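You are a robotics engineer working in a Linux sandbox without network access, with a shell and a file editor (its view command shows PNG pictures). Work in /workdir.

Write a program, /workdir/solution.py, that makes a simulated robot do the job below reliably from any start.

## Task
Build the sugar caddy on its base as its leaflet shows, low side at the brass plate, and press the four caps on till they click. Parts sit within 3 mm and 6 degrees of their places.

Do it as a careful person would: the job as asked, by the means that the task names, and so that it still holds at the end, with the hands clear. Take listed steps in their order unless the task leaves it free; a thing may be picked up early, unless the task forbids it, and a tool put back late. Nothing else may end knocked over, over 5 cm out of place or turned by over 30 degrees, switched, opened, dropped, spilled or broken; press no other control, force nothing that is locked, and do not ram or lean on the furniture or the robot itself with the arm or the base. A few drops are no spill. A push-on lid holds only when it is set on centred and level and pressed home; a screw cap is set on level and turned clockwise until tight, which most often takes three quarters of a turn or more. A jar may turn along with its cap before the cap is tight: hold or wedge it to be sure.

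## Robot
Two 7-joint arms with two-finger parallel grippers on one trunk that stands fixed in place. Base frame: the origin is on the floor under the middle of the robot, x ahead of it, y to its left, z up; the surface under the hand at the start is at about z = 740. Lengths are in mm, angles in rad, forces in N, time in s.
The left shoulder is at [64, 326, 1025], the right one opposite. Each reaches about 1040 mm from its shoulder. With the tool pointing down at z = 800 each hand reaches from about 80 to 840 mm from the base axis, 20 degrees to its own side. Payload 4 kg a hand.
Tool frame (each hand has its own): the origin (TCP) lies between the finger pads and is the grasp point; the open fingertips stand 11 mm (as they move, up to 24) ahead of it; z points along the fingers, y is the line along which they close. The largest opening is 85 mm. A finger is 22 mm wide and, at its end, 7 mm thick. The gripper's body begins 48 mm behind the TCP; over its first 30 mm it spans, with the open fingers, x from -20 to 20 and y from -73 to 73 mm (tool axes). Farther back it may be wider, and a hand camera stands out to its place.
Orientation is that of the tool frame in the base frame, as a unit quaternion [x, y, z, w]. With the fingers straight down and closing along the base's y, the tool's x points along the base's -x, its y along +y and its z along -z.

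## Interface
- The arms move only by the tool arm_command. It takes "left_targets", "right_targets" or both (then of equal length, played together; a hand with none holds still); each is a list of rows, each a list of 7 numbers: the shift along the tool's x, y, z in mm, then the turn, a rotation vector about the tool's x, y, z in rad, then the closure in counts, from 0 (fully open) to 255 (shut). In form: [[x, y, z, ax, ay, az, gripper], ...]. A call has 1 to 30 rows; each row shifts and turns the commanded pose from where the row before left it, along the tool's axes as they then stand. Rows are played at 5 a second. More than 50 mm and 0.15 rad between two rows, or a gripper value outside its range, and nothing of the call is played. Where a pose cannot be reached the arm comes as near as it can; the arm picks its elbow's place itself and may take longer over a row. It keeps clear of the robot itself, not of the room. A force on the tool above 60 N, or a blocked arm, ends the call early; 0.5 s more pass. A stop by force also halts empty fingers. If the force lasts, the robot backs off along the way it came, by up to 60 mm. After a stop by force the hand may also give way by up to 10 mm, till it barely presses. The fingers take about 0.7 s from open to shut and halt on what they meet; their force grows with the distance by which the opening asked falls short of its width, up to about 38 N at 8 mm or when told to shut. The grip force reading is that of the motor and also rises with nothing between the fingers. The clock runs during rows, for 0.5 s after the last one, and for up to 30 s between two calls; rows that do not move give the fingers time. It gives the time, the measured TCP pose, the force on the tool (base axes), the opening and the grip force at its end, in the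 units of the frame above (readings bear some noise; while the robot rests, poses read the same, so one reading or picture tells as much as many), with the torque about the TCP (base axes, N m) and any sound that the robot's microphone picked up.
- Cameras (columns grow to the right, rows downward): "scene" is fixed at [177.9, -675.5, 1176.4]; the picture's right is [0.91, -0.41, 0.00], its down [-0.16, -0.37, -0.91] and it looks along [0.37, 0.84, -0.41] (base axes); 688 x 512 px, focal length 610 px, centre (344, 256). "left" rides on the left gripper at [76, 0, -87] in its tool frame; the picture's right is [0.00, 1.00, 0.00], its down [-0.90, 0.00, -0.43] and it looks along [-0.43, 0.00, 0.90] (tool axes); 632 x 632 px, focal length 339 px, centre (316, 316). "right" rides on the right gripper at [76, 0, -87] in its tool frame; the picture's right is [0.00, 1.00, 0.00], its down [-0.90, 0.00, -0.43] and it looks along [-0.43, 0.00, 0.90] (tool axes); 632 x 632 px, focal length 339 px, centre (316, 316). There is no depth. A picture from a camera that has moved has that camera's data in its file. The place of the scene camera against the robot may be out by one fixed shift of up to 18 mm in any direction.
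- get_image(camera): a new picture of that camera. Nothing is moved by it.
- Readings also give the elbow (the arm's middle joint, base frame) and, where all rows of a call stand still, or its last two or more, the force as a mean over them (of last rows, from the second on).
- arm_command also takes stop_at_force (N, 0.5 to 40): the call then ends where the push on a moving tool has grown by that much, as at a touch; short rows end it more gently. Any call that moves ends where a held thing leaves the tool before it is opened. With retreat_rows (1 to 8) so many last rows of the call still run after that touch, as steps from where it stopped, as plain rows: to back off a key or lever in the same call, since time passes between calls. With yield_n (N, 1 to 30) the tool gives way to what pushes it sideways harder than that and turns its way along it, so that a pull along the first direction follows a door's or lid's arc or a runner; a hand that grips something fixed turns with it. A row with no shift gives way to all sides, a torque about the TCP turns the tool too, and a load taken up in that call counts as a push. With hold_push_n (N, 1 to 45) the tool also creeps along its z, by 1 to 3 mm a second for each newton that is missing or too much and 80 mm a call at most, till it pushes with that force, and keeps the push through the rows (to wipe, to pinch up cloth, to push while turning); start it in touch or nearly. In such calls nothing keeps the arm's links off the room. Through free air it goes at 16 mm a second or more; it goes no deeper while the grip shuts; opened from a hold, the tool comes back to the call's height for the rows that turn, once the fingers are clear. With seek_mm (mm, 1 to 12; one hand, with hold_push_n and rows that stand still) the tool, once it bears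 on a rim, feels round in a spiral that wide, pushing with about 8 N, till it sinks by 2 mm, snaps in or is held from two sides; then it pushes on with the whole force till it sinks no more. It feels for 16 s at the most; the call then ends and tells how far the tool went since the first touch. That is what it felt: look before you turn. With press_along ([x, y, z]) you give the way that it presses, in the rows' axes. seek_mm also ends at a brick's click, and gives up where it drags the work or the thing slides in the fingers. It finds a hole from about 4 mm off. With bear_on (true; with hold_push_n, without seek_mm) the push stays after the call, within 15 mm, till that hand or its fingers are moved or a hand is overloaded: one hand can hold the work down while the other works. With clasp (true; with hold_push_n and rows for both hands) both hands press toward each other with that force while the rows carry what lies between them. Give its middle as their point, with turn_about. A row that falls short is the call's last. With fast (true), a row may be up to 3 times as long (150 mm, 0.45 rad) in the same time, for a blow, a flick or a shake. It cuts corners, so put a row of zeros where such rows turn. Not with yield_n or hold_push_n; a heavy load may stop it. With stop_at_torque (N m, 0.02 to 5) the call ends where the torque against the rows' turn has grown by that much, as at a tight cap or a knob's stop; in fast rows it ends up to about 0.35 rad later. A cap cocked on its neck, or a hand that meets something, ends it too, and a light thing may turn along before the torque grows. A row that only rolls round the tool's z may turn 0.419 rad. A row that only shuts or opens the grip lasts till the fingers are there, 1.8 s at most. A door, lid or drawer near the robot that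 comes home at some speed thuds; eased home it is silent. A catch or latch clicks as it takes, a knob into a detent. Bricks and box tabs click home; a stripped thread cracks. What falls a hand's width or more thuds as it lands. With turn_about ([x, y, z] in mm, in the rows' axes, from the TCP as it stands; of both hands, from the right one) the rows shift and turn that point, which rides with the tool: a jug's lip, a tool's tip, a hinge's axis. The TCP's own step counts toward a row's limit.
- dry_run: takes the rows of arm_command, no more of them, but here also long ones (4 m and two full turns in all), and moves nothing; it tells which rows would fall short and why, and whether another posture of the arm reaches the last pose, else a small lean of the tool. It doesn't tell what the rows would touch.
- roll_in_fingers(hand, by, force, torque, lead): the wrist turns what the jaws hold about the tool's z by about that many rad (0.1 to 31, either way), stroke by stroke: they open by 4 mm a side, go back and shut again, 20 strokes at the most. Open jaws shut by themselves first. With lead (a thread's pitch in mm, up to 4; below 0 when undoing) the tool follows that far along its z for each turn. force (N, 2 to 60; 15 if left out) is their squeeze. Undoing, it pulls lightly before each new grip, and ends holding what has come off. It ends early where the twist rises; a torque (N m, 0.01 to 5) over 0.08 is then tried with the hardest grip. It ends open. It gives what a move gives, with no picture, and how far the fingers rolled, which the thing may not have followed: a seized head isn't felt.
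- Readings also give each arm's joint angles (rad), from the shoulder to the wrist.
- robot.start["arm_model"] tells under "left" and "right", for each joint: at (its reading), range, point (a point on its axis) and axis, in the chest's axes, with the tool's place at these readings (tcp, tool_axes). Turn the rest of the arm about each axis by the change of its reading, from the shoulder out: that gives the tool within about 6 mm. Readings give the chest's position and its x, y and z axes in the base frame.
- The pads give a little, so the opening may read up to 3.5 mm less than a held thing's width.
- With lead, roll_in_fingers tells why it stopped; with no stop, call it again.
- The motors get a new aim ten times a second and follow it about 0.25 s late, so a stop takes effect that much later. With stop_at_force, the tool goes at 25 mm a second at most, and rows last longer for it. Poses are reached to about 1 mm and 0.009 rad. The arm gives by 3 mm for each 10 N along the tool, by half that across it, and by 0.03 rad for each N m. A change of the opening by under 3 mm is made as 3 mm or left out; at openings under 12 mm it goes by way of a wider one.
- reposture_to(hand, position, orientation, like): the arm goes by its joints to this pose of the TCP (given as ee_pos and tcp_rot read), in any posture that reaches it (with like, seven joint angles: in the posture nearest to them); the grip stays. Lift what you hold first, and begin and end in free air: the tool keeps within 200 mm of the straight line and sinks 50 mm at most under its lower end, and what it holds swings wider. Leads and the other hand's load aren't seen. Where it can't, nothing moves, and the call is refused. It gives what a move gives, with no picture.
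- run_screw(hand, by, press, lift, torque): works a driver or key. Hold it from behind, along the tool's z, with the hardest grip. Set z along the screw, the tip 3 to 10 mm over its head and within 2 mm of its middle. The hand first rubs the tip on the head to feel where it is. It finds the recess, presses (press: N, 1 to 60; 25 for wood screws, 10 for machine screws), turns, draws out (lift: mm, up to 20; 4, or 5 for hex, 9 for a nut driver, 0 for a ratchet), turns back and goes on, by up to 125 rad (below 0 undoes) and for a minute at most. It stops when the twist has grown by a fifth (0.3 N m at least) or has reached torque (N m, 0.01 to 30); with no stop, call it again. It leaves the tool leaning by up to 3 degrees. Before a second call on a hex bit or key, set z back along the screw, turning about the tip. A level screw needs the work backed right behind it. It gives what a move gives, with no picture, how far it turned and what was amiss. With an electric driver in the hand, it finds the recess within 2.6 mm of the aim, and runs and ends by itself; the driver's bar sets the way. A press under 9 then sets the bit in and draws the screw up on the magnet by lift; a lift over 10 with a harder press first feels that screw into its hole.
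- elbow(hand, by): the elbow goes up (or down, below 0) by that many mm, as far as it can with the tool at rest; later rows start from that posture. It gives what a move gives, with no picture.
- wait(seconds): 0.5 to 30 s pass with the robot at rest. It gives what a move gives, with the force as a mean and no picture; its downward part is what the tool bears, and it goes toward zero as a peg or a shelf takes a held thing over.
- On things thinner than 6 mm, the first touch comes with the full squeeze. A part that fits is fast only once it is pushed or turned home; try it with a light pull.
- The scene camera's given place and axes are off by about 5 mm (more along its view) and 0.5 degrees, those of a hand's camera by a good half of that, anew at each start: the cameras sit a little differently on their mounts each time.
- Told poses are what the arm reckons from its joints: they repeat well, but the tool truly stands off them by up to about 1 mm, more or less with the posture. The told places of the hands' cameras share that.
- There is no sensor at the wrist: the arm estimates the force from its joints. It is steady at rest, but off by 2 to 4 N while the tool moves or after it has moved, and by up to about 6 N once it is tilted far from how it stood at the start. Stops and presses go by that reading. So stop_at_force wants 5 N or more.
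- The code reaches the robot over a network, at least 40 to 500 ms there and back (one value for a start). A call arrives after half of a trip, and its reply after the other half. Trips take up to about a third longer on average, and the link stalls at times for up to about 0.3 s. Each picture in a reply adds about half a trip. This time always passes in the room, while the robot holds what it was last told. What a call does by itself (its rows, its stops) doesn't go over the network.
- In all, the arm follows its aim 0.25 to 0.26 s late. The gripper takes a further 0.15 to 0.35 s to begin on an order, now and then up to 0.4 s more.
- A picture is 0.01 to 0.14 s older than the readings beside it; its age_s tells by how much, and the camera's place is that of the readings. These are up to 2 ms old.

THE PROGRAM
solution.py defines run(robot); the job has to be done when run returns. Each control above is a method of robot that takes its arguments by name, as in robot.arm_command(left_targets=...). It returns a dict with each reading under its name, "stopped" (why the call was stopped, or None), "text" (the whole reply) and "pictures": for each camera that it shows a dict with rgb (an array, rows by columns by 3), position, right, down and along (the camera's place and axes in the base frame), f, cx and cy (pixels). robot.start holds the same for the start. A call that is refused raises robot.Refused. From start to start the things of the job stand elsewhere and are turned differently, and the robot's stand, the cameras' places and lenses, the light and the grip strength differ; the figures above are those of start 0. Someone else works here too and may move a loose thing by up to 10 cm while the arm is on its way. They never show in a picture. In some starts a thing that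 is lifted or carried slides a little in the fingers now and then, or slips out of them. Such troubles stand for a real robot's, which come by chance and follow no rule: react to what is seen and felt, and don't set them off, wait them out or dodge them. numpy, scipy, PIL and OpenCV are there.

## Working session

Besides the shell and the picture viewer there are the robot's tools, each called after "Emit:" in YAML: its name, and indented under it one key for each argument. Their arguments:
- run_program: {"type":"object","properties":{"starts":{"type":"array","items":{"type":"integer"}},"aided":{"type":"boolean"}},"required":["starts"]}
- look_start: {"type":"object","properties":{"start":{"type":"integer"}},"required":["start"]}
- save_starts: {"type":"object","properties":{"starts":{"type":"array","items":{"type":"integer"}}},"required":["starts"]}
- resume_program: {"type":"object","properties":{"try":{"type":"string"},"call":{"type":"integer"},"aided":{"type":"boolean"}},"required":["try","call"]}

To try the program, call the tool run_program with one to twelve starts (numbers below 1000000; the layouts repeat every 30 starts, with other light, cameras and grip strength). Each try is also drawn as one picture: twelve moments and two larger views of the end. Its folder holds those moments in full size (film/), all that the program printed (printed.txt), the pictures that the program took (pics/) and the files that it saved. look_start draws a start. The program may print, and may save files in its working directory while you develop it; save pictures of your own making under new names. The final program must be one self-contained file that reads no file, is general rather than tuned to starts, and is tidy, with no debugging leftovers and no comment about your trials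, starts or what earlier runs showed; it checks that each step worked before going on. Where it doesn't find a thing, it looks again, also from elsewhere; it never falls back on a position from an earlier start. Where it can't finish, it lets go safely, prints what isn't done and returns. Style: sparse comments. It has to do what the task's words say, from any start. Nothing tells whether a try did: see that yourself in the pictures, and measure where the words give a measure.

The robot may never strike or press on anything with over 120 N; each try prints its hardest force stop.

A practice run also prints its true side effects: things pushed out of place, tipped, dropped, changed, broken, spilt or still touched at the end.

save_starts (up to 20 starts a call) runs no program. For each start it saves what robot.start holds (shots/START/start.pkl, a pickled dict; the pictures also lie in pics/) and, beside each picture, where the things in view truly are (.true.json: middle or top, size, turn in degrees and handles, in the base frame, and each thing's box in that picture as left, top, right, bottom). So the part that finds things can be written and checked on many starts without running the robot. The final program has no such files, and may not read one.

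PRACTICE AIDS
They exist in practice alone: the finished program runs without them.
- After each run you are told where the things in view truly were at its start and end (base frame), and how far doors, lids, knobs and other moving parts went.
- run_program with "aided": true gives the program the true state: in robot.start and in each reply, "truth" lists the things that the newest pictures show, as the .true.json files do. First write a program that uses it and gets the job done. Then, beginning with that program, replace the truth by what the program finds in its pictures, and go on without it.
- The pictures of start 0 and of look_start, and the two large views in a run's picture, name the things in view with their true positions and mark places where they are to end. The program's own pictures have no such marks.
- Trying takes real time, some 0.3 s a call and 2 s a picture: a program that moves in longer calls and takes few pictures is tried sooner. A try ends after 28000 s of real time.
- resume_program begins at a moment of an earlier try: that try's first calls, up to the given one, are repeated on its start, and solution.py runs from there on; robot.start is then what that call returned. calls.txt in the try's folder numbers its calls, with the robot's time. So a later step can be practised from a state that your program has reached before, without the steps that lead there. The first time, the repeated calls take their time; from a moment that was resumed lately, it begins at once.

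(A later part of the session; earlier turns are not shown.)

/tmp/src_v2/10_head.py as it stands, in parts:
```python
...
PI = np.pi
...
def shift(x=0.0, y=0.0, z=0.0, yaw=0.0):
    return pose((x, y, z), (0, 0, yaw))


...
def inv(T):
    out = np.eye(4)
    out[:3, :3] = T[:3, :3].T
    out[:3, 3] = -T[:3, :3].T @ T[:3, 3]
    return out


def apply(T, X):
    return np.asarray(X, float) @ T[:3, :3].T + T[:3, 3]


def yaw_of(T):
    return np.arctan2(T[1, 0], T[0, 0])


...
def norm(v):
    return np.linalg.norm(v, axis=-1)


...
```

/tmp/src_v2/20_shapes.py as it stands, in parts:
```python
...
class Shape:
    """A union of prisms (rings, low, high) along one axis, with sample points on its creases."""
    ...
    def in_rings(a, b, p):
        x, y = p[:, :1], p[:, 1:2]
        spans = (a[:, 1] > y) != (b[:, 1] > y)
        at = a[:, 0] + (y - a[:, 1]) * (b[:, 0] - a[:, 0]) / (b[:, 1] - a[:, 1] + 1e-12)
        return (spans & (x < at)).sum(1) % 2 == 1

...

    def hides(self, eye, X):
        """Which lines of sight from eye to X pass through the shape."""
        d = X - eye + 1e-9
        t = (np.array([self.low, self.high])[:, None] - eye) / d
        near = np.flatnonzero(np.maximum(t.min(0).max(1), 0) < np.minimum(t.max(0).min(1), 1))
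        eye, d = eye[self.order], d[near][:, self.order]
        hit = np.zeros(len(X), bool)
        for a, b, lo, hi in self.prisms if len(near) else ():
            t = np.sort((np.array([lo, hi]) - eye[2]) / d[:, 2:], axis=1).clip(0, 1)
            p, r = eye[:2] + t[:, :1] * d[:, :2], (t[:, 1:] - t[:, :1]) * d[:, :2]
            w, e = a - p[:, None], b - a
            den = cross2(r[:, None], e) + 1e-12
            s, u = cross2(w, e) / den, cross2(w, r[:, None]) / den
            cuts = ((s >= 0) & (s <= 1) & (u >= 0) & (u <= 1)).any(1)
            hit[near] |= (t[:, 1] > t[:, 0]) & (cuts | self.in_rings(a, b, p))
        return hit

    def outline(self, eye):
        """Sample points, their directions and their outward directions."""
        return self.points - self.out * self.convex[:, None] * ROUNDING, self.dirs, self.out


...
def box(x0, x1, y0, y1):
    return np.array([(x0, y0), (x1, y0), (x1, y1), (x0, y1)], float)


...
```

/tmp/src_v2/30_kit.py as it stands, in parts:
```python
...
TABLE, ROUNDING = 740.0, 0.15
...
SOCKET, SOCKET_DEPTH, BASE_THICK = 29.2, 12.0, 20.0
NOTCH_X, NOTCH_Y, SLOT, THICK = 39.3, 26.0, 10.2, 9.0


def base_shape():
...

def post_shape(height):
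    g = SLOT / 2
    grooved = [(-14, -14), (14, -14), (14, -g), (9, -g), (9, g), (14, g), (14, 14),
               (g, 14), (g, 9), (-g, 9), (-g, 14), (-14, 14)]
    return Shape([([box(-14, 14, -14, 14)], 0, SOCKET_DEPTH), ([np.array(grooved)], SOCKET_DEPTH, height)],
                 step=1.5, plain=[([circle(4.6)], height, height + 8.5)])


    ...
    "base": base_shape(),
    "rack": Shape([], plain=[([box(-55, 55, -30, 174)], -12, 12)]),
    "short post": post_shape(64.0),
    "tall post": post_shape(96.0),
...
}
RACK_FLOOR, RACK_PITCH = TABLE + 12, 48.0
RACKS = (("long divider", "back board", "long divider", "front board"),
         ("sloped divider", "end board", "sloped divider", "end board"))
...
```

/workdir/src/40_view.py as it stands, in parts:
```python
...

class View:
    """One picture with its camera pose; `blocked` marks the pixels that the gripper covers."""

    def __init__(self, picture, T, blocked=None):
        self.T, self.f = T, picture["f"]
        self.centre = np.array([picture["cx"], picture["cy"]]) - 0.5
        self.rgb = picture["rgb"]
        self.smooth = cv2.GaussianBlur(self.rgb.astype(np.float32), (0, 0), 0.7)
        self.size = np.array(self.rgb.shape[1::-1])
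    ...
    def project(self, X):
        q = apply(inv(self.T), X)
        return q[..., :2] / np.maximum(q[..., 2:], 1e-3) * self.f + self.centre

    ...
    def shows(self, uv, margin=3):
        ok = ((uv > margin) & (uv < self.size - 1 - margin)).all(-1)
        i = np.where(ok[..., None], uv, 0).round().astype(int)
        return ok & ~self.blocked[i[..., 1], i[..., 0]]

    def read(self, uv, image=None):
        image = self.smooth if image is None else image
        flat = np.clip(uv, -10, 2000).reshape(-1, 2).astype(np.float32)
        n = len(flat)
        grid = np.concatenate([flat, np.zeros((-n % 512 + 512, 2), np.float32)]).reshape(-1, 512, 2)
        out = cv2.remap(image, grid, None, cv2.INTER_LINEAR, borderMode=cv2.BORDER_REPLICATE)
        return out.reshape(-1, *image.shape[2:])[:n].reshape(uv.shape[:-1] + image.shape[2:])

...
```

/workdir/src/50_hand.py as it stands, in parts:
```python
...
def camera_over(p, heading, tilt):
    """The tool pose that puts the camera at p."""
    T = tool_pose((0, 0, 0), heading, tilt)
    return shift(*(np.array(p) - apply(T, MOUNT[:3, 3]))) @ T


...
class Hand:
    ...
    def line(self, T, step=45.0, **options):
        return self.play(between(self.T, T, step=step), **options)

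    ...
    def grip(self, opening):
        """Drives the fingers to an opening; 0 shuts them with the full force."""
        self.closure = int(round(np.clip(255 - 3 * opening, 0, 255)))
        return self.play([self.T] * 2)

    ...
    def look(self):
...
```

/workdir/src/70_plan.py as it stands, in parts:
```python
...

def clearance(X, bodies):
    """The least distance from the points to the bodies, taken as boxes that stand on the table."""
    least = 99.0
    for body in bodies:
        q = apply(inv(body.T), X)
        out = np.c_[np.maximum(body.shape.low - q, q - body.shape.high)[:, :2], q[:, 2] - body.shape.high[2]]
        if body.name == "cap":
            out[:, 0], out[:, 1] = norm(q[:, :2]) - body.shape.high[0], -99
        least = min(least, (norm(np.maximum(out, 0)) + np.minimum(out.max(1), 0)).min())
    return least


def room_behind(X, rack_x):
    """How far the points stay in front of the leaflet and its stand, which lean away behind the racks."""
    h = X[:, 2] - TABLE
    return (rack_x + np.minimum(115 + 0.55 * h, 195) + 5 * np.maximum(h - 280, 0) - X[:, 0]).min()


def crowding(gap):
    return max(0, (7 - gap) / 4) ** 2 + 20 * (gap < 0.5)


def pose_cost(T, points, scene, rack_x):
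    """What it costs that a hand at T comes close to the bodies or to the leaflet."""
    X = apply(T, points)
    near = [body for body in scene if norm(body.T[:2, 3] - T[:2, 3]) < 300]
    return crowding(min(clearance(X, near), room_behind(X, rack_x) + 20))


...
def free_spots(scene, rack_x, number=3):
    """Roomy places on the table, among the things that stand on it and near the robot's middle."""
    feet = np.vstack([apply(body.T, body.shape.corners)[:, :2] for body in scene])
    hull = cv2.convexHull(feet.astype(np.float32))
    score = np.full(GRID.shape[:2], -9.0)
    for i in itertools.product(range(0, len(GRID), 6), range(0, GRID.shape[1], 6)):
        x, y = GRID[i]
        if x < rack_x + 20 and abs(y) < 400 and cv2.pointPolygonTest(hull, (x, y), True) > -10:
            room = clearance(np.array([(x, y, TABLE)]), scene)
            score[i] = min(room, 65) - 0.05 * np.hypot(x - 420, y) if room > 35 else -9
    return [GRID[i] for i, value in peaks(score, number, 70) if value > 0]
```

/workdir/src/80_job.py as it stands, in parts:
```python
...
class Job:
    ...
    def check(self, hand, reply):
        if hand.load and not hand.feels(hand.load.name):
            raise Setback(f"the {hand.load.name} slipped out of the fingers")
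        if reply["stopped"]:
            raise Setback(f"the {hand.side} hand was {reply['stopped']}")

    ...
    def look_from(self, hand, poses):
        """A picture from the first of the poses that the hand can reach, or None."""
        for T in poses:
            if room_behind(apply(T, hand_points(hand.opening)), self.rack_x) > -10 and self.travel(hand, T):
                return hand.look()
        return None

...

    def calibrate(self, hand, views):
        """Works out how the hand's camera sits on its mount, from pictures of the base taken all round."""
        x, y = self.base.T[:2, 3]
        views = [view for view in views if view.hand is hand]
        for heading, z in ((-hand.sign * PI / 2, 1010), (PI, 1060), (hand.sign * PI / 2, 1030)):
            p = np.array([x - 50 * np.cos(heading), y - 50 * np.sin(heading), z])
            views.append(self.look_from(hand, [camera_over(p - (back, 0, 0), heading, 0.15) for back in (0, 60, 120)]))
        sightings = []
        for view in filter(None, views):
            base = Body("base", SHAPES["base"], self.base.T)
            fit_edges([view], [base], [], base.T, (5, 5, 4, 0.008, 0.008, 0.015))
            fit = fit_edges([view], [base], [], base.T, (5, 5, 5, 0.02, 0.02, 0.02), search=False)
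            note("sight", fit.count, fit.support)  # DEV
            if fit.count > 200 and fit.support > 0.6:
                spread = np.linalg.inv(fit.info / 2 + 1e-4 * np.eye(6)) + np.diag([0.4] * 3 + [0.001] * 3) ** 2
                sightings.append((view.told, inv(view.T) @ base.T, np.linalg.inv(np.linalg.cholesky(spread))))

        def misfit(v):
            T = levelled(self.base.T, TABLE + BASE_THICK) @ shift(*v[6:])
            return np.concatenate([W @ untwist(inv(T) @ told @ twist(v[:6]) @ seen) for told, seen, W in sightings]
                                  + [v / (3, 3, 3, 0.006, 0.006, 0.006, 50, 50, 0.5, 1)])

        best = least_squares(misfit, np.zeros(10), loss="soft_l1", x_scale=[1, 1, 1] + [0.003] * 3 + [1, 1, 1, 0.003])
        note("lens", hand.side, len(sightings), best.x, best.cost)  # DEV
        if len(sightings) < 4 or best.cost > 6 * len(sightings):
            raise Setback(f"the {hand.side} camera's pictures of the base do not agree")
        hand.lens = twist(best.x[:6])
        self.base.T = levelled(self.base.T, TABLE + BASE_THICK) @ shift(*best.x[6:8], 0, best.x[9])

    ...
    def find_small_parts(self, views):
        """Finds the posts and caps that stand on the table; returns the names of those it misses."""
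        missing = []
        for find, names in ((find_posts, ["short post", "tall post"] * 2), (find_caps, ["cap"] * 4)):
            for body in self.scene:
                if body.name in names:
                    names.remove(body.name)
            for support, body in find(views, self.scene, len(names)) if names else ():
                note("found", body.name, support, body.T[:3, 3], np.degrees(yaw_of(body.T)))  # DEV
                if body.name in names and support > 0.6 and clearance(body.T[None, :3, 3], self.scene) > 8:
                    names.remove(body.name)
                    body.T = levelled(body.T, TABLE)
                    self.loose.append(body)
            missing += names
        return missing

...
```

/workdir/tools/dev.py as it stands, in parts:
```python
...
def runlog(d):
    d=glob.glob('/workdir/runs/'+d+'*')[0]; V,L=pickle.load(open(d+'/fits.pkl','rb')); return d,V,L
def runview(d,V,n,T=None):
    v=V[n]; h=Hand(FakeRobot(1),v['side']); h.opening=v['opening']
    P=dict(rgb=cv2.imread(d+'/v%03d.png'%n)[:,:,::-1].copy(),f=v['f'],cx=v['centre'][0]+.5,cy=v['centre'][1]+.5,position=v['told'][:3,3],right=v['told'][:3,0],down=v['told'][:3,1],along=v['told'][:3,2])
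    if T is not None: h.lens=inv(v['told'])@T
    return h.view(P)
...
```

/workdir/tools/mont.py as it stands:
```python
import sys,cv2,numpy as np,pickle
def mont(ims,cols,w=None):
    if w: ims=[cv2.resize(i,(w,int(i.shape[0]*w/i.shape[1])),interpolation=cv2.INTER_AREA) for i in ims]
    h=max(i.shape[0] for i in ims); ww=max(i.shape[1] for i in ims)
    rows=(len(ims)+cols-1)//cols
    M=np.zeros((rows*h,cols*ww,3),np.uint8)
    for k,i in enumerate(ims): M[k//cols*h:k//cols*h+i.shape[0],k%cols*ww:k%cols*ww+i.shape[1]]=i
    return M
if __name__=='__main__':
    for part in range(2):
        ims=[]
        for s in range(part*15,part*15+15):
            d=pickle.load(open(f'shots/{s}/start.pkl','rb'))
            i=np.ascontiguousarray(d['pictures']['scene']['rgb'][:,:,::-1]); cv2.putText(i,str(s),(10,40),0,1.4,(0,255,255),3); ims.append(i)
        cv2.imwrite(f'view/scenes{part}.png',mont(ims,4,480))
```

Emit:
run_program:
  starts: [2,6,8,9,11,12]
  aided: true

```text
start 2: the program ran to its end; ended at 391 s after 267 calls; force stops 0; side effects: none; picture: runs/025_start2/film.png
truly, at the start (base frame, mm): caddy base middle [430.0, 100.0, 750.0], turned -90.0 degrees; short post middle [451.0, 270.0, 776.0], turned 86.0 degrees; short post middle [227.0, 3.0, 776.0], turned 40.0 degrees; tall post middle [258.0, 145.0, 792.0], turned 47.0 degrees; tall post middle [477.0, -80.0, 792.0], turned 95.0 degrees; low front board middle [405.0, 462.0, 775.0], turned 0.0 degrees; tall back board middle [405.0, 366.0, 791.0], turned 0.0 degrees; long divider middle [405.0, 414.0, 777.0], turned 0.0 degrees; long divider middle [405.0, 318.0, 777.0], turned 0.0 degrees; sloped end board middle [460.0, -118.0, 790.0], turned 0.0 degrees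; sloped end board middle [460.0, -214.0, 790.0], turned 0.0 degrees; sloped divider middle [460.0, -166.0, 791.0], turned 0.0 degrees; sloped divider middle [460.0, -262.0, 791.0], turned 0.0 degrees; brass post cap middle [276.0, -196.0, 747.0], turned -15.0 degrees; brass post cap middle [242.0, -319.0, 747.0], turned -140.0 degrees; brass post cap middle [342.0, -142.0, 747.0], turned -77.0 degrees
truly, at the end (base frame, mm): caddy base middle [430.0, 100.0, 750.0], turned -90.0 degrees; short post middle [451.0, 270.0, 776.0], turned 86.0 degrees; short post middle [227.0, 3.0, 776.0], turned 40.0 degrees; tall post middle [258.0, 145.0, 792.0], turned 47.0 degrees; tall post middle [477.0, -80.0, 792.0], turned 95.0 degrees; low front board middle [405.0, 462.0, 775.0], turned 0.0 degrees; tall back board middle [405.0, 366.0, 791.0], turned 0.0 degrees; long divider middle [405.0, 414.0, 777.0], turned 0.0 degrees; long divider middle [405.0, 318.0, 777.0], turned 0.0 degrees; sloped end board middle [460.0, -118.0, 790.0], turned 0.0 degrees; sloped end board middle [460.0, -214.0, 790.0], turned 0.0 degrees; sloped divider middle [460.0, -166.0, 791.0], turned 0.0 degrees; sloped divider middle [460.0, -262.0, 791.0], turned 0.0 degrees; brass post cap middle [276.0, -196.0, 747.0], turned -15.0 degrees; brass post cap middle [242.0, -319.0, 747.0], turned -140.0 degrees; brass post cap middle [342.0, -142.0, 747.0], turned -77.0 degrees
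Setback: not found: tall post
Setback: not found: tall post
Setback: not found: tall post
Setback: not found: tall post
Setback: not found: tall post
Setback: not found: tall post
Not done: 2 x short post, 2 x tall post, 1 x front board, 1 x back board, 2 x end board, 2 x long divider, 2 x sloped divider, 4 x cap

start 6: the program ran to its end; ended at 405 s after 332 calls; force stops 0; side effects: none; picture: runs/025_start6/film.png
truly, at the start (base frame, mm): caddy base middle [505.0, -12.0, 750.0], turned -91.0 degrees; short post middle [497.0, -210.0, 776.0], turned 7.0 degrees; short post middle [288.0, 211.0, 776.0], turned -127.0 degrees; tall post middle [309.0, 74.0, 792.0], turned 157.0 degrees; tall post middle [418.0, -193.0, 792.0], turned 140.0 degrees; low front board middle [455.0, 312.0, 775.0], turned 0.0 degrees; tall back board middle [455.0, 216.0, 791.0], turned 0.0 degrees; long divider middle [455.0, 264.0, 777.0], turned 0.0 degrees; long divider middle [455.0, 168.0, 777.0], turned 0.0 degrees; sloped end board middle [510.0, -268.0, 790.0], turned 0.0 degrees; sloped end board middle [510.0, -364.0, 790.0], turned 0.0 degrees; sloped divider middle [510.0, -316.0, 791.0], turned 0.0 degrees; sloped divider middle [510.0, -412.0, 791.0], turned 0.0 degrees; brass post cap middle [291.0, -187.0, 747.0], turned -24.0 degrees; brass post cap middle [272.0, -253.0, 747.0], turned -153.0 degrees; brass post cap middle [364.0, -250.0, 747.0], turned -86.0 degrees
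truly, at the end (base frame, mm): caddy base middle [505.0, -12.0, 750.0], turned -91.0 degrees; short post middle [424.0, -128.0, 784.0], turned -1.0 degrees; short post middle [429.0, 107.0, 784.0], turned -92.0 degrees; tall post middle [580.0, -132.0, 800.0], turned 89.0 degrees; tall post middle [476.0, -124.0, 774.0], turned 166.0 degrees; low front board middle [455.0, 312.0, 775.0], turned 0.0 degrees; tall back board middle [455.0, 216.0, 791.0], turned 0.0 degrees; long divider middle [455.0, 264.0, 777.0], turned 0.0 degrees; long divider middle [455.0, 168.0, 777.0], turned 0.0 degrees; sloped end board middle [510.0, -268.0, 790.0], turned 0.0 degrees; sloped end board middle [510.0, -364.0, 790.0], turned 0.0 degrees; sloped divider middle [510.0, -316.0, 791.0], turned 0.0 degrees; sloped divider middle [510.0, -412.0, 791.0], turned 0.0 degrees; brass post cap middle [291.0, -187.0, 747.0], turned -24.0 degrees; brass post cap middle [272.0, -253.0, 747.0], turned -153.0 degrees; brass post cap middle [364.0, -250.0, 747.0], turned -86.0 degrees
Setback: the short post faces another way
Setback: the tall post slipped out of the fingers
Setback: not found: tall post
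Setback: not found: tall post
Setback: not found: tall post
Setback: not found: tall post
Setback: not found: tall post
Not done: 1 x tall post, 1 x front board, 1 x back board, 2 x end board, 2 x long divider, 2 x sloped divider, 4 x cap

start 8: the program ran to its end; ended at 263 s after 220 calls; force stops 0; side effects: none; picture: runs/025_start8/film.png
truly, at the start (base frame, mm): caddy base middle [493.0, 74.0, 750.0], turned -83.0 degrees; short post middle [277.0, 140.0, 776.0], turned 157.0 degrees; short post middle [265.0, -126.0, 776.0], turned -130.0 degrees; tall post middle [337.0, -29.0, 792.0], turned -152.0 degrees; tall post middle [287.0, 309.0, 792.0], turned 155.0 degrees; low front board middle [455.0, 462.0, 775.0], turned 0.0 degrees; tall back board middle [455.0, 366.0, 791.0], turned 0.0 degrees; long divider middle [455.0, 414.0, 777.0], turned 0.0 degrees; long divider middle [455.0, 318.0, 777.0], turned 0.0 degrees; sloped end board middle [510.0, -118.0, 790.0], turned 0.0 degrees; sloped end board middle [510.0, -214.0, 790.0], turned 0.0 degrees; sloped divider middle [510.0, -166.0, 791.0], turned 0.0 degrees; sloped divider middle [510.0, -262.0, 791.0], turned 0.0 degrees; brass post cap middle [328.0, -330.0, 747.0], turned -90.0 degrees; brass post cap middle [360.0, -186.0, 747.0], turned -120.0 degrees; brass post cap middle [319.0, -125.0, 747.0], turned -11.0 degrees
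truly, at the end (base frame, mm): caddy base middle [493.0, 74.0, 750.0], turned -83.0 degrees; short post middle [277.0, 140.0, 776.0], turned 157.0 degrees; short post middle [379.0, 24.0, 766.0], turned -61.0 degrees; tall post middle [337.0, -29.0, 792.0], turned -152.0 degrees; tall post middle [287.0, 309.0, 792.0], turned 155.0 degrees; low front board middle [455.0, 462.0, 775.0], turned 0.0 degrees; tall back board middle [455.0, 366.0, 791.0], turned 0.0 degrees; long divider middle [455.0, 414.0, 777.0], turned 0.0 degrees; long divider middle [455.0, 318.0, 777.0], turned 0.0 degrees; sloped end board middle [510.0, -118.0, 790.0], turned 0.0 degrees; sloped end board middle [510.0, -214.0, 790.0], turned 0.0 degrees; sloped divider middle [510.0, -166.0, 791.0], turned 0.0 degrees; sloped divider middle [510.0, -262.0, 791.0], turned 0.0 degrees; brass post cap middle [267.0, -201.0, 747.0], turned 46.0 degrees; brass post cap middle [328.0, -330.0, 747.0], turned -90.0 degrees; brass post cap middle [360.0, -186.0, 747.0], turned -120.0 degrees
Setback: the short post slipped out of the fingers
Setback: not found: short post
Setback: not found: short post
Setback: not found: short post
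Setback: not found: short post
Setback: not found: short post
Not done: 2 x short post, 2 x tall post, 1 x front board, 1 x back board, 2 x end board, 2 x long divider, 2 x sloped divider, 4 x cap

start 9: the program ran to its end; ended at 403 s after 291 calls; force stops 0; side effects: none; picture: runs/025_start9/film.png
truly, at the start (base frame, mm): caddy base middle [484.0, 98.0, 750.0], turned -86.0 degrees; short post middle [290.0, 259.0, 776.0], turned 9.0 degrees; short post middle [301.0, 122.0, 776.0], turned 110.0 degrees; tall post middle [273.0, -110.0, 792.0], turned -82.0 degrees; tall post middle [329.0, 48.0, 792.0], turned 137.0 degrees; low front board middle [455.0, 412.0, 775.0], turned 0.0 degrees; tall back board middle [455.0, 316.0, 791.0], turned 0.0 degrees; long divider middle [455.0, 364.0, 777.0], turned 0.0 degrees; long divider middle [455.0, 268.0, 777.0], turned 0.0 degrees; sloped end board middle [510.0, -168.0, 790.0], turned 0.0 degrees; sloped end board middle [510.0, -264.0, 790.0], turned 0.0 degrees; sloped divider middle [510.0, -216.0, 791.0], turned 0.0 degrees; sloped divider middle [510.0, -312.0, 791.0], turned 0.0 degrees; brass post cap middle [350.0, -177.0, 747.0], turned -1.0 degrees; brass post cap middle [386.0, -102.0, 747.0], turned -155.0 degrees; brass post cap middle [294.0, -244.0, 747.0], turned 141.0 degrees
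truly, at the end (base frame, mm): caddy base middle [484.0, 98.0, 750.0], turned -86.0 degrees; short post middle [416.0, -26.0, 784.0], turned 4.0 degrees; short post middle [398.0, 210.0, 784.0], turned -86.0 degrees; tall post middle [313.0, 71.0, 754.0], turned -166.0 degrees; tall post middle [571.0, -14.0, 800.0], turned 94.0 degrees; low front board middle [455.0, 412.0, 775.0], turned 0.0 degrees; tall back board middle [455.0, 316.0, 791.0], turned 0.0 degrees; long divider middle [455.0, 364.0, 777.0], turned 0.0 degrees; long divider middle [455.0, 268.0, 777.0], turned 0.0 degrees; sloped end board middle [510.0, -168.0, 790.0], turned 0.0 degrees; sloped end board middle [510.0, -264.0, 790.0], turned 0.0 degrees; sloped divider middle [510.0, -216.0, 791.0], turned 0.0 degrees; sloped divider middle [510.0, -312.0, 791.0], turned 0.0 degrees; brass post cap middle [350.0, -177.0, 747.0], turned -1.0 degrees; brass post cap middle [386.0, -102.0, 747.0], turned -155.0 degrees; brass post cap middle [294.0, -244.0, 747.0], turned 141.0 degrees
Setback: the tall post slipped out of the fingers
Setback: not found: tall post
Setback: not found: tall post
Setback: not found: tall post
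Setback: not found: tall post
Setback: not found: tall post
Not done: 1 x tall post, 1 x front board, 1 x back board, 2 x end board, 2 x long divider, 2 x sloped divider, 4 x cap

start 11: the program ran to its end; ended at 1065 s after 661 calls; force stops 0; side effects: none; picture: runs/025_start11/film.png
truly, at the start (base frame, mm): caddy base middle [429.0, 118.0, 750.0], turned 75.0 degrees; short post middle [243.0, 29.0, 776.0], turned -102.0 degrees; short post middle [226.0, -263.0, 776.0], turned 67.0 degrees; tall post middle [265.0, 207.0, 792.0], turned -171.0 degrees; tall post middle [230.0, 133.0, 792.0], turned 59.0 degrees; low front board middle [405.0, 462.0, 775.0], turned 0.0 degrees; tall back board middle [405.0, 366.0, 791.0], turned 0.0 degrees; long divider middle [405.0, 414.0, 777.0], turned 0.0 degrees; long divider middle [405.0, 318.0, 777.0], turned 0.0 degrees; sloped end board middle [460.0, -118.0, 790.0], turned 0.0 degrees; sloped end board middle [460.0, -214.0, 790.0], turned 0.0 degrees; sloped divider middle [460.0, -166.0, 791.0], turned 0.0 degrees; sloped divider middle [460.0, -262.0, 791.0], turned 0.0 degrees; brass post cap middle [215.0, -170.0, 747.0], turned -81.0 degrees; brass post cap middle [291.0, -320.0, 747.0], turned -127.0 degrees; brass post cap middle [283.0, -111.0, 747.0], turned -32.0 degrees
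truly, at the end (base frame, mm): caddy base middle [430.0, 118.0, 750.0], turned 75.0 degrees; short post middle [474.0, -17.0, 784.0], turned 74.0 degrees; short post middle [536.0, 211.0, 784.0], turned 165.0 degrees; tall post middle [323.0, 24.0, 800.0], turned -15.0 degrees; tall post middle [386.0, 253.0, 800.0], turned -106.0 degrees; low front board middle [505.0, 97.0, 783.0], turned 75.0 degrees; tall back board middle [354.0, 138.0, 799.0], turned 75.0 degrees; long divider middle [404.0, 124.0, 785.0], turned 75.0 degrees; long divider middle [454.0, 111.0, 785.0], turned 75.0 degrees; sloped end board middle [461.0, 232.0, 798.0], turned 165.0 degrees; sloped end board middle [399.0, 4.0, 798.0], turned 165.0 degrees; sloped divider middle [419.0, 80.0, 799.0], turned 165.0 degrees; sloped divider middle [440.0, 155.0, 799.0], turned 165.0 degrees; brass post cap middle [474.0, -17.0, 819.0], turned 88.0 degrees; brass post cap middle [536.0, 211.0, 819.0], turned -82.0 degrees; brass post cap middle [386.0, 253.0, 851.0], turned 132.0 degrees

start 12: the program ran to its end; ended at 808 s after 652 calls; force stops 0; side effects: none; picture: runs/025_start12/film.png
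truly, at the start (base frame, mm): caddy base middle [532.0, 129.0, 750.0], turned -94.0 degrees; short post middle [544.0, -66.0, 776.0], turned 11.0 degrees; short post middle [372.0, 135.0, 776.0], turned -53.0 degrees; tall post middle [303.0, 182.0, 792.0], turned 122.0 degrees; tall post middle [332.0, -72.0, 792.0], turned 171.0 degrees; low front board middle [505.0, 462.0, 775.0], turned 0.0 degrees; tall back board middle [505.0, 366.0, 791.0], turned 0.0 degrees; long divider middle [505.0, 414.0, 777.0], turned 0.0 degrees; long divider middle [505.0, 318.0, 777.0], turned 0.0 degrees; sloped end board middle [560.0, -118.0, 790.0], turned 0.0 degrees; sloped end board middle [560.0, -214.0, 790.0], turned 0.0 degrees; sloped divider middle [560.0, -166.0, 791.0], turned 0.0 degrees; sloped divider middle [560.0, -262.0, 791.0], turned 0.0 degrees; brass post cap middle [322.0, -144.0, 747.0], turned 171.0 degrees; brass post cap middle [426.0, -316.0, 747.0], turned 89.0 degrees; brass post cap middle [453.0, -61.0, 747.0], turned 29.0 degrees
truly, at the end (base frame, mm): caddy base middle [532.0, 129.0, 750.0], turned -94.0 degrees; short post middle [447.0, 16.0, 784.0], turned -4.0 degrees; short post middle [462.0, 252.0, 784.0], turned -93.0 degrees; tall post middle [618.0, 242.0, 800.0], turned 177.0 degrees; tall post middle [603.0, 6.0, 800.0], turned 86.0 degrees; low front board middle [455.0, 134.0, 783.0], turned -93.0 degrees; tall back board middle [611.0, 124.0, 799.0], turned -93.0 degrees; long divider middle [507.0, 131.0, 785.0], turned -93.0 degrees; long divider middle [559.0, 127.0, 785.0], turned -93.0 degrees; sloped end board middle [540.0, 247.0, 798.0], turned -3.0 degrees; sloped end board middle [526.0, 11.0, 798.0], turned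 -4.0 degrees; sloped divider middle [531.0, 90.0, 799.0], turned -4.0 degrees; sloped divider middle [536.0, 168.0, 799.0], turned -3.0 degrees; brass post cap middle [462.0, 252.0, 819.0], turned -15.0 degrees; brass post cap middle [447.0, 16.0, 819.0], turned -155.0 degrees; brass post cap middle [603.0, 6.0, 851.0], turned -125.0 degrees
Setback: not found: tall post
```

```bash
cd /workdir; for s in 6 8 9; do r=025_start$s; echo == $r; grep "=====\|gripped\|held thing\|SETBACK" runs/$r/log.txt | cut -c1-75,140-240 | head -16; done; echo; grep "found" runs/025_start2/log.txt | grep post | head -20;  grep "found" runs/025_start12/log.txt | grep post; python3 - <<'EOF'
exec(open('/workdir/tools/dev.py').read())
for s in (6,8,9):
    d,V,L=runlog('025_start%d'%s); seen={}
    for v in V[-12:]:
        for t in v['truth'] or []:
            if 'post' in t['name'] and t['tilt']>5: seen[t['name']]=t
    print(s,seen)
EOF
```

```text
== 025_start6
p12 c48 ===== short post right 0 [287.08 211.23 740.00] [-118.00 -78.00 -12
p13 c54 SETBACK the short post faces another way
p18 c87 ===== short post right 0 [287.98 211.11 740.00] [-118.00 -78.00 -12
p20 c98 gripped short post 27.90 [0.00 -1.00 2.60] [0.46 -1.03 0.47 | -1.3 
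p26 c118 ===== short post right 0.66 [497.63 -209.68 740.00] [118.00 -78.00
p28 c127 gripped short post 27.90 [-0.10 0.80 1.00] [0.22 -0.41 0.13 | -1.7
p35 c149 ===== tall post right 0 [309.54 73.85 740.00] [118.00 78.00 -12.00
p37 c158 gripped tall post 27.90 [0.70 1.40 2.10] [0.36 -0.32 -0.34 | -0.8 
p45 c182 ===== tall post left 0.32 [418.78 -192.96 740.00] [-118.00 78.00 -
p47 c193 gripped tall post 27.90 [0.90 0.10 0.30] [-0.39 -0.08 -0.42 | -9.8
p48 c197 EVENT 261.60 thud stopped in row 9 (left hand): the held thing lef0 [533.60 10.40 986.60] [332.50 -541.10 1059.90]
p48 c197 SETBACK the tall post slipped out of the fingers
p54 c220 SETBACK not found: tall post
p60 c243 SETBACK not found: tall post
p65 c275 SETBACK not found: tall post
p70 c307 SETBACK not found: tall post
== 025_start8
p12 c48 ===== short post left 0 [263.47 -125.78 740.00] [-118.00 -78.00 -12
p14 c57 gripped short post 27.90 [0.80 -0.70 0.70] [-0.15 0.06 0.73 | -1.8 
p16 c66 EVENT 99.80 thud stopped in row 5 (left hand): the held thing left [424.30 143.60 954.10] [329.10 -539.30 1060.00]
p16 c66 SETBACK the short post slipped out of the fingers
p22 c90 SETBACK not found: short post
p28 c113 SETBACK not found: short post
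p33 c145 SETBACK not found: short post
p37 c186 SETBACK not found: short post
p42 c218 SETBACK not found: short post
== 025_start9
p12 c48 ===== short post left 0 [300.93 123.13 740.00] [-118.00 -78.00 -12.
p14 c57 gripped short post 27.90 [-0.90 0.50 -0.80] [0.24 -0.45 -0.10 | 3.3
p22 c81 ===== short post right 0.08 [289.34 259.26 740.00] [118.00 -78.00 -
p24 c92 gripped short post 27.90 [1.50 0.60 3.00] [0.39 0.13 -0.05 | -6.5 5
p30 c112 ===== tall post right 0 [328.63 49.04 740.00] [118.00 78.00 -12.00
p32 c121 gripped tall post 27.90 [1.60 0.00 2.50] [-0.44 0.61 0.14 | -7.8 -
p38 c141 ===== tall post left 0 [272.70 -109.28 740.00] [-118.00 78.00 -12.
p40 c152 gripped tall post 27.90 [0.90 0.30 -0.50] [-0.97 -0.70 -0.00 | -3.
p41 c156 EVENT 232.70 thud stopped in row 29 (left hand): the held thing le90 [486.80 140.50 986.00] [331.20 -539.50 1059.80]
p41 c156 SETBACK the tall post slipped out of the fingers
p47 c179 SETBACK not found: tall post
p53 c202 SETBACK not found: tall post
p58 c234 SETBACK not found: tall post
p63 c266 SETBACK not found: tall post
p69 c289 SETBACK not found: tall post

p11 c45 found tall post 0.96 [256.90 144.75 738.56] 46.34
p11 c45 found tall post 0.92 [476.01 -80.35 739.10] 94.69
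p11 c45 found short post 0.91 [450.48 270.08 738.79] 83.56
p11 c45 found short post 0.87 [225.83 2.66 739.63] 129.97
p11 c45 found short post 0.45 [694.11 407.09 739.50] -97.25
p11 c45 found tall post 0.34 [441.87 228.79 739.78] -13.78
p11 c45 SETBACK not found: tall post
p23 c89 found short post 0.92 [450.44 270.35 739.07] 84.41
p23 c89 found tall post 0.92 [256.96 144.76 739.07] 46.06
p23 c89 found tall post 0.88 [476.39 -80.64 739.87] 94.38
p23 c89 found short post 0.83 [226.64 2.68 740.20] 39.22
p23 c89 found short post 0.48 [679.69 426.60 739.78] -26.32
p23 c89 found short post 0.30 [478.91 -15.39 740.46] -0.73
p23 c89 SETBACK not found: tall post
p35 c133 found tall post 0.94 [257.07 144.26 739.09] 45.52
p35 c133 found short post 0.88 [450.42 270.14 738.79] 83.25
p35 c133 found short post 0.85 [226.16 2.44 740.66] 130.62
p35 c133 found tall post 0.85 [476.92 -80.45 738.98] 3.89
p35 c133 found short post 0.55 [604.00 477.34 740.23] -7.01
p35 c133 SETBACK not found: tall post
p11 c45 found tall post 0.97 [305.00 181.43 741.02] 121.39
p11 c45 found short post 0.93 [373.42 135.09 741.02] -54.18
p11 c45 found short post 0.82 [544.95 -65.01 740.58] 10.89
p11 c45 found tall post 0.54 [327.58 -72.95 739.94] -133.84
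p11 c45 found tall post 0.49 [539.30 -101.01 739.46] -113.98
p11 c45 SETBACK not found: tall post
p23 c89 found tall post 0.96 [333.10 -71.84 740.84] 171.85
p23 c89 found tall post 0.93 [305.73 181.57 742.55] 121.45
p23 c89 found short post 0.93 [373.82 134.91 741.07] -53.22
p23 c89 found short post 0.92 [545.00 -65.61 741.17] 10.53
6 {'tall post': {'name': 'tall post', 'centre': [476.0, -124.0, 774.0], 'size': [28.0, 28.0, 104.0], 'yaw': 166.0, 'tilt': 90, 'foot_top_z': [760.0, 788.0]}}
8 {'short post': {'name': 'short post', 'centre': [379.0, 24.0, 766.0], 'size': [28.0, 28.0, 72.0], 'yaw': -61.0, 'tilt': 113, 'foot_top_z': [737.0, 796.0]}}
9 {'tall post': {'name': 'tall post', 'centre': [313.0, 71.0, 754.0], 'size': [28.0, 28.0, 104.0], 'yaw': -166.0, 'tilt': 90, 'foot_top_z': [740.0, 768.0]}}
```

```bash
cd /workdir; python3 - <<'EOF'
exec(open('/workdir/tools/dev.py').read())
ims=[]
for s,p in ((6,(476,-124,774)),(8,(379,24,766)),(9,(313,71,754)),(2,(477,-80,792))):
    d,V,L=runlog('025_start%d'%s)
    vs=[runview(d,V,n) for n in range(len(V)-7,len(V))] if s!=2 else [runview(d,V,n) for n in range(6)]
    vs=[v for v in vs if v.shows(v.project(np.array(p,float)),40)]
    vs=sorted(vs,key=lambda v:norm(v.T[:3,3]-p))[:3]
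    for v in (vs*3)[:3]:
        u,w=v.project(np.array(p,float)).round().astype(int); im=np.pad(v.rgb,((90,90),(90,90),(0,0)))[w:w+180,u:u+180,::-1]
        ims.append(cv2.resize(np.ascontiguousarray((255*(im/255.)**.7).astype(np.uint8)),None,fx=1.7,fy=1.7,interpolation=cv2.INTER_CUBIC))
cv2.imwrite('/workdir/view/a.png',mont(ims,6))
EOF
```

```text
(no output)
```

View /workdir/view/a.png

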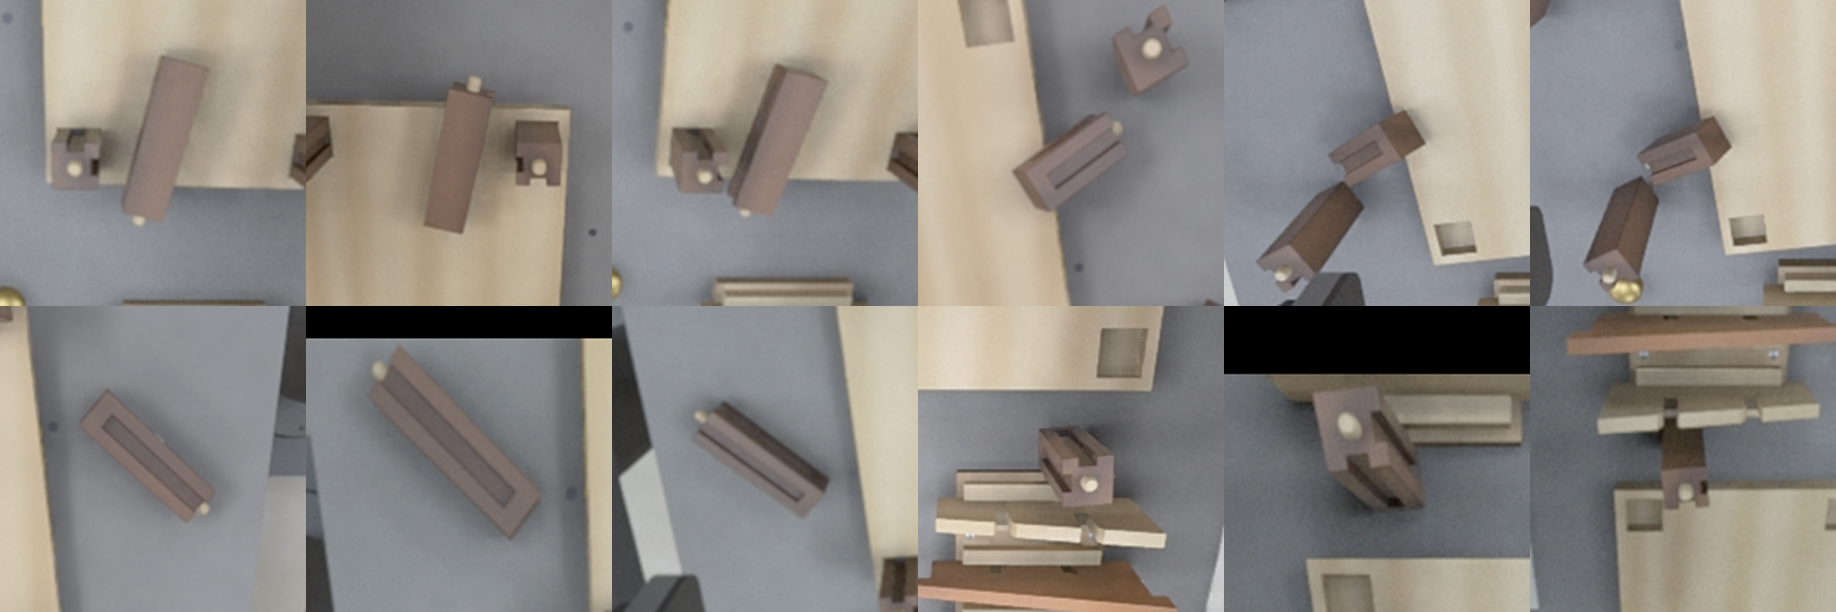

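```bash
cd /workdir; python3 - <<'EOF'
exec(open('/workdir/tools/dev.py').read())
d,V,L=runlog('025_start11')
l=[l for l in L if l['bodies'][0][0]=='base' and len(l['scene'])>1][-1]
racks=[T for n,T in l['scene'] if n=='rack']; print([(T[:3,3].round(1),np.degrees(yaw_of(T)).round(1)) for T in racks])
R=racks[1]; c=apply(R,(0,72,0)); cand=[]
for n in range(105,len(V)):
    v=runview(d,V,n,V[n]['told']@V[n]['lens'])
    X=apply(R,[(x,y,0) for x in(-55,55) for y in(-20,164)])
    if v.shows(v.project(X),5).all(): cand.append((round(norm(v.T[:3,3]-c)),n,apply(inv(R),v.T[:3,3]).round()))
print(sorted(cand)[:14])
ims=[]
for _,n,_ in [sorted(cand)[k] for k in (0,len(cand)//2,-1)]:
    v=runview(d,V,n,V[n]['told']@V[n]['lens'])
    G=np.stack(np.meshgrid(np.arange(-80,80,1/3),np.arange(-40,190,1/3)),-1)
    im=v.read(v.project(apply(R,np.dstack([G,np.full(G.shape[:2],10.)]))),v.rgb)[:,:,::-1].copy()
    for x in range(-80,80,20): cv2.line(im,(3*(x+80),0),(3*(x+80),12),(0,0,255),1); cv2.putText(im,str(x),(3*(x+80)+2,24),0,.4,(0,0,255),1)
    for y in range(-40,190,10): cv2.line(im,(0,3*(y+40)),(14,3*(y+40)),(0,0,255),1); cv2.putText(im,str(y),(16,3*(y+40)+4),0,.4,(0,0,255),1)
    cv2.putText(im,str(n),(400,680),0,.6,(0,255,0),1); ims.append(im)
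cv2.imwrite('/workdir/view/a.png',mont(ims,3))
EOF
python3 -c "import mujoco" 2>&1 | tail -1; python3 -c "import cv2; print(cv2.__version__)"
```

```text
[(array([405.6, 317.7, 752.5]), np.float64(0.0)), (array([ 460.5, -261.5,  752.6]), np.float64(0.1))]
[(213, 115, array([ 57.,  99., 203.])), (248, 114, array([ 59.,  99., 239.])), (545, 137, array([103., 566., 207.]))]
4.12.0
```

View /workdir/view/a.png

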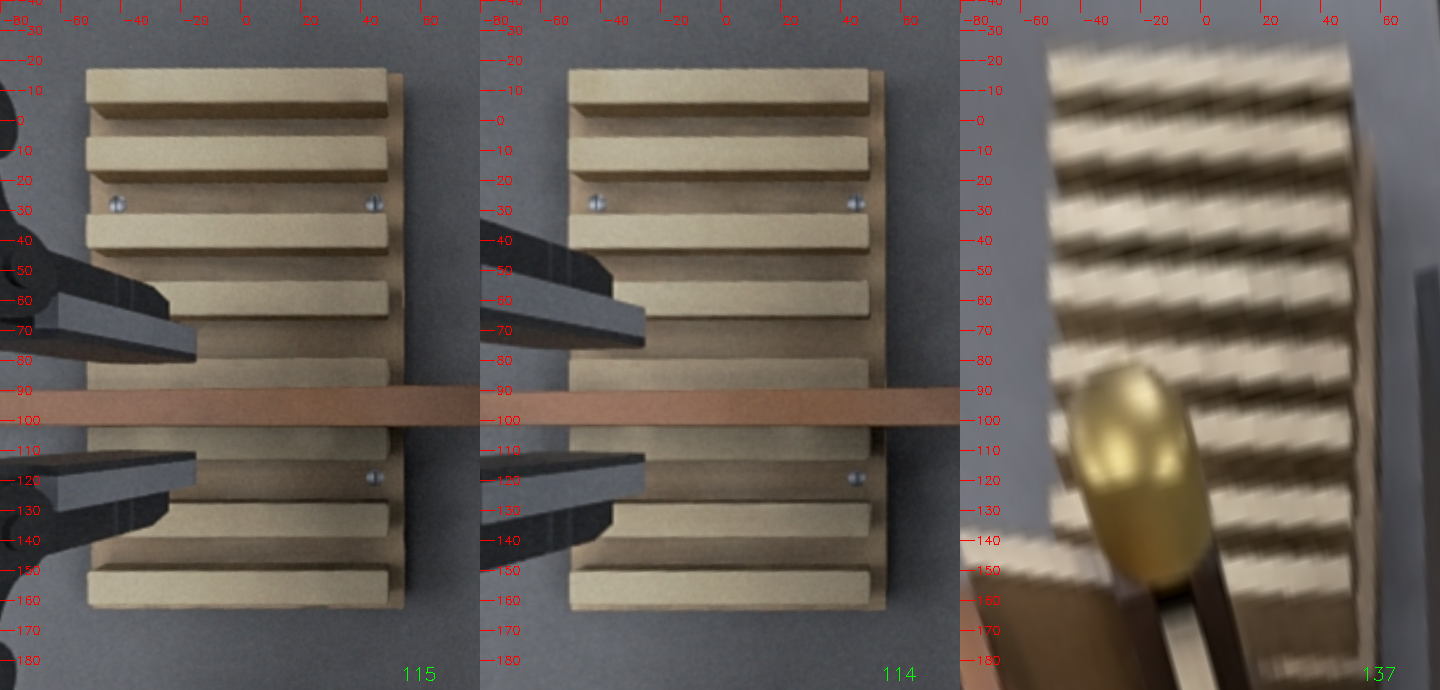

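```bash
cd /workdir; cp -r src /tmp/src_v3; python3 - <<'EOF'
def sub(f,a,b,n=1):
    s=open(f).read(); assert s.count(a)>=1,(f,a); open(f,'w').write(s.replace(a,b,n))
K='src/30_kit.py'; S='src/20_shapes.py'; P='src/70_plan.py'; J='src/80_job.py'
sub(K,'''    "rack": Shape([], plain=[([box(-55, 55, -30, 174)], -12, 12)]),
''','''    "rack": rack_shape(),
''')
sub(K,'''def post_shape(height):''','''def rack_shape():
    ribs = [box(-50, 50, y - 5.6, y + 5.6) for k in range(4) for y in (RACK_PITCH * k - 11.1, RACK_PITCH * k + 11.1)]
    return Shape([([box(-55, 55, -22, 166)], -12, 0), (ribs, 0, 10)], step=6.0)


def post_shape(height):''')
sub(K,'RACK_FLOOR, RACK_PITCH = TABLE + 12, 48.0\n','')
sub(K,'NOTCH_X, NOTCH_Y, SLOT, THICK = 39.3, 26.0, 10.2, 9.0\n','NOTCH_X, NOTCH_Y, SLOT, THICK = 39.3, 26.0, 10.2, 9.0\nRACK_FLOOR, RACK_PITCH = TABLE + 12, 48.0\n')
sub(S,'''    def hides(self, eye, X):''','''    def distance(self, X):
        """How far each point lies outside the shape."""
        X, least = X[:, self.order], np.inf
        for a, b, lo, hi in self.prisms:
            w, e = X[:, None, :2] - a, b - a
            flat = norm(w - ((w * e).sum(-1) / (e * e).sum(-1)).clip(0, 1)[..., None] * e).min(1)
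            along = np.maximum(np.maximum(lo - X[:, 2], X[:, 2] - hi), 0)
            least = np.minimum(least, np.hypot(flat * ~self.in_rings(a, b, X), along))
        return least

    def hides(self, eye, X):''')
sub(S,'''    def outline(self, eye):
        ahead =''','''    def distance(self, X):
        return np.hypot(np.maximum(norm(X[:, :2]) - self.high[0], 0),
                        np.maximum(abs(X[:, 2] - self.high[2] / 2) - self.high[2] / 2, 0))

    def outline(self, eye):
        ahead =''')
s=open(P).read()
a=s.index('def clearance('); b=s.index('def room_behind(')
open(P,'w').write(s[:a]+s[b:])
sub('src/40_view.py','''class View:''','''def gaps(X, bodies, limit):
    """Each point's distance from the nearest of the bodies, up to the limit."""
    least = np.full(len(X), float(limit))
    for body in bodies:
        q = apply(inv(body.T), X)
        near = np.flatnonzero(((q > body.shape.low - limit) & (q < body.shape.high + limit)).all(1))
        if len(near):
            least[near] = np.minimum(least[near], body.shape.distance(q[near]))
    return least


class View:''')
sub(P,'return crowding(min(clearance(X, near), room_behind(X, rack_x) + 20))','return crowding(min(gaps(X, near, 7).min(), room_behind(X, rack_x) + 20))')
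sub(P,'room = clearance(np.array([(x, y, TABLE)]), scene)','room = gaps(np.array([(x, y, TABLE + z) for z in (10, 40, 70)]), scene, 65).min()')
sub(J,'clearance(body.T[None, :3, 3], self.scene) > 8','gaps(apply(body.T, [(0, 0, 10)]), self.scene, 10)[0] > 8')
sub(J,'''    def calibrate(self''','''    def scan(self, p, height):
        """Four pictures of the place p from the corners of a square, all taken with the same bearing."""
        for hand in sorted(self.hands, key=lambda hand: (bool(hand.load), -hand.sign * (p[1] - self.base.T[1, 3]))):
            hand.grip(0 if hand.load else 85)
            for heading, tilt in itertools.product((-hand.sign * PI / 2, PI, 0), (0, 0.25)):
                frame = shift(p[0], p[1], TABLE + height, heading)
                poses = [camera_over(apply(frame, (x - (0.12 - tilt) * height, y, 0)), heading, tilt)
                         for x, y in box(-28, 28, -28, 28)]
                if max(map(hand.strain, poses)) < 1.5 and (first := self.look_from(hand, poses[:1])):
                    views = [first]
                    for T in poses[1:]:
                        self.check(hand, hand.line(T, step=30))
                        views.append(hand.look())
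                    return views
        return []

    def calibrate(self''')
EOF
grep -n "clearance" src/*.py; tools/build.sh; grep -n "=====" runs/025_start11/log.txt | cut -c1-60; cat /tmp/t11.py | head -30
```

```text
1652 solution.py
28:p12 c48 ===== short post left 0 [244.18 28.50 740.00] [-1
46:p19 c75 ===== short post left 0.00 [224.66 -262.20 740.00
80:p30 c110 ===== tall post left 0.61 [230.43 132.24 740.00]
114:p41 c145 ===== tall post right 0 [265.08 205.92 740.00] 
140:p50 c178 ===== front board left 0.77 [405.46 461.72 752.
158:p57 c207 ===== back board left 1.02 [405.54 365.72 752.5
184:p66 c239 ===== end board left 1.78 [460.11 -117.49 752.7
210:p75 c272 ===== end board right 1.33 [460.35 -213.49 752.
252:p88 c314 ===== long divider left 1.70 [405.50 413.72 752
271:p95 c344 ===== long divider left 1.42 [405.58 317.72 752
297:p104 c377 ===== sloped divider right 1.32 [460.46 -261.4
323:p113 c411 ===== sloped divider right 0.84 [460.23 -165.4
345:p121 c441 ===== cap left 0.01 [214.80 -169.37 740.00] [-
366:p128 c478 ===== cap left 0.00 [283.22 -110.36 740.00] [1
400:p137 c550 ===== cap left 0.01 [338.00 -78.00 740.00] [11
420:p144 c584 ===== cap left 1.45 [291.38 -319.58 740.00] [1
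449:p153 c623 ===== cap left 0.02 [322.99 -210.66 740.00] [-
exec(open('tools/dev.py').read())
for n in range(30):
    r=FakeRobot(n); H=[Hand(r,s) for s in('left','right')]; B=true_bodies(n); base=[b for b in B if b.name=='base'][0]
    rx=max(b.T[0,3] for b in B if 'board' in b.name); out=[]; t0=time.time()
    for name,places,_ in STEPS:
        places=list(places); parts=[b for b in B if b.name==name]
        while parts and places:
            P=plans(H,parts,places,base.T,B,rx)
            hard=max(places,key=lambda q:min(p.cost for p in P if norm(p.place[:3,3]-q[:3,3])<1))
            p=[p for p in P if norm(p.place[:3,3]-hard[:3,3])<1][0]
            parts.remove(p.part); places=[q for q in places if q is not hard]; p.part.T=base.T@p.place
            tilt=np.arcsin((inv(shift(yaw=heading_of(p.grasp)))@p.grasp)[0,2])
            out.append('%s%s%+.0f:%.0f'%(name[0].upper()+name.split()[-1][0],p.hand.side[0],-tilt*10,p.cost) if p.cost>1.5 else p.hand.side[0])
    print(n,base.T[:2,3],rx,' '.join(out),'%.0fs'%(time.time()-t0))
```

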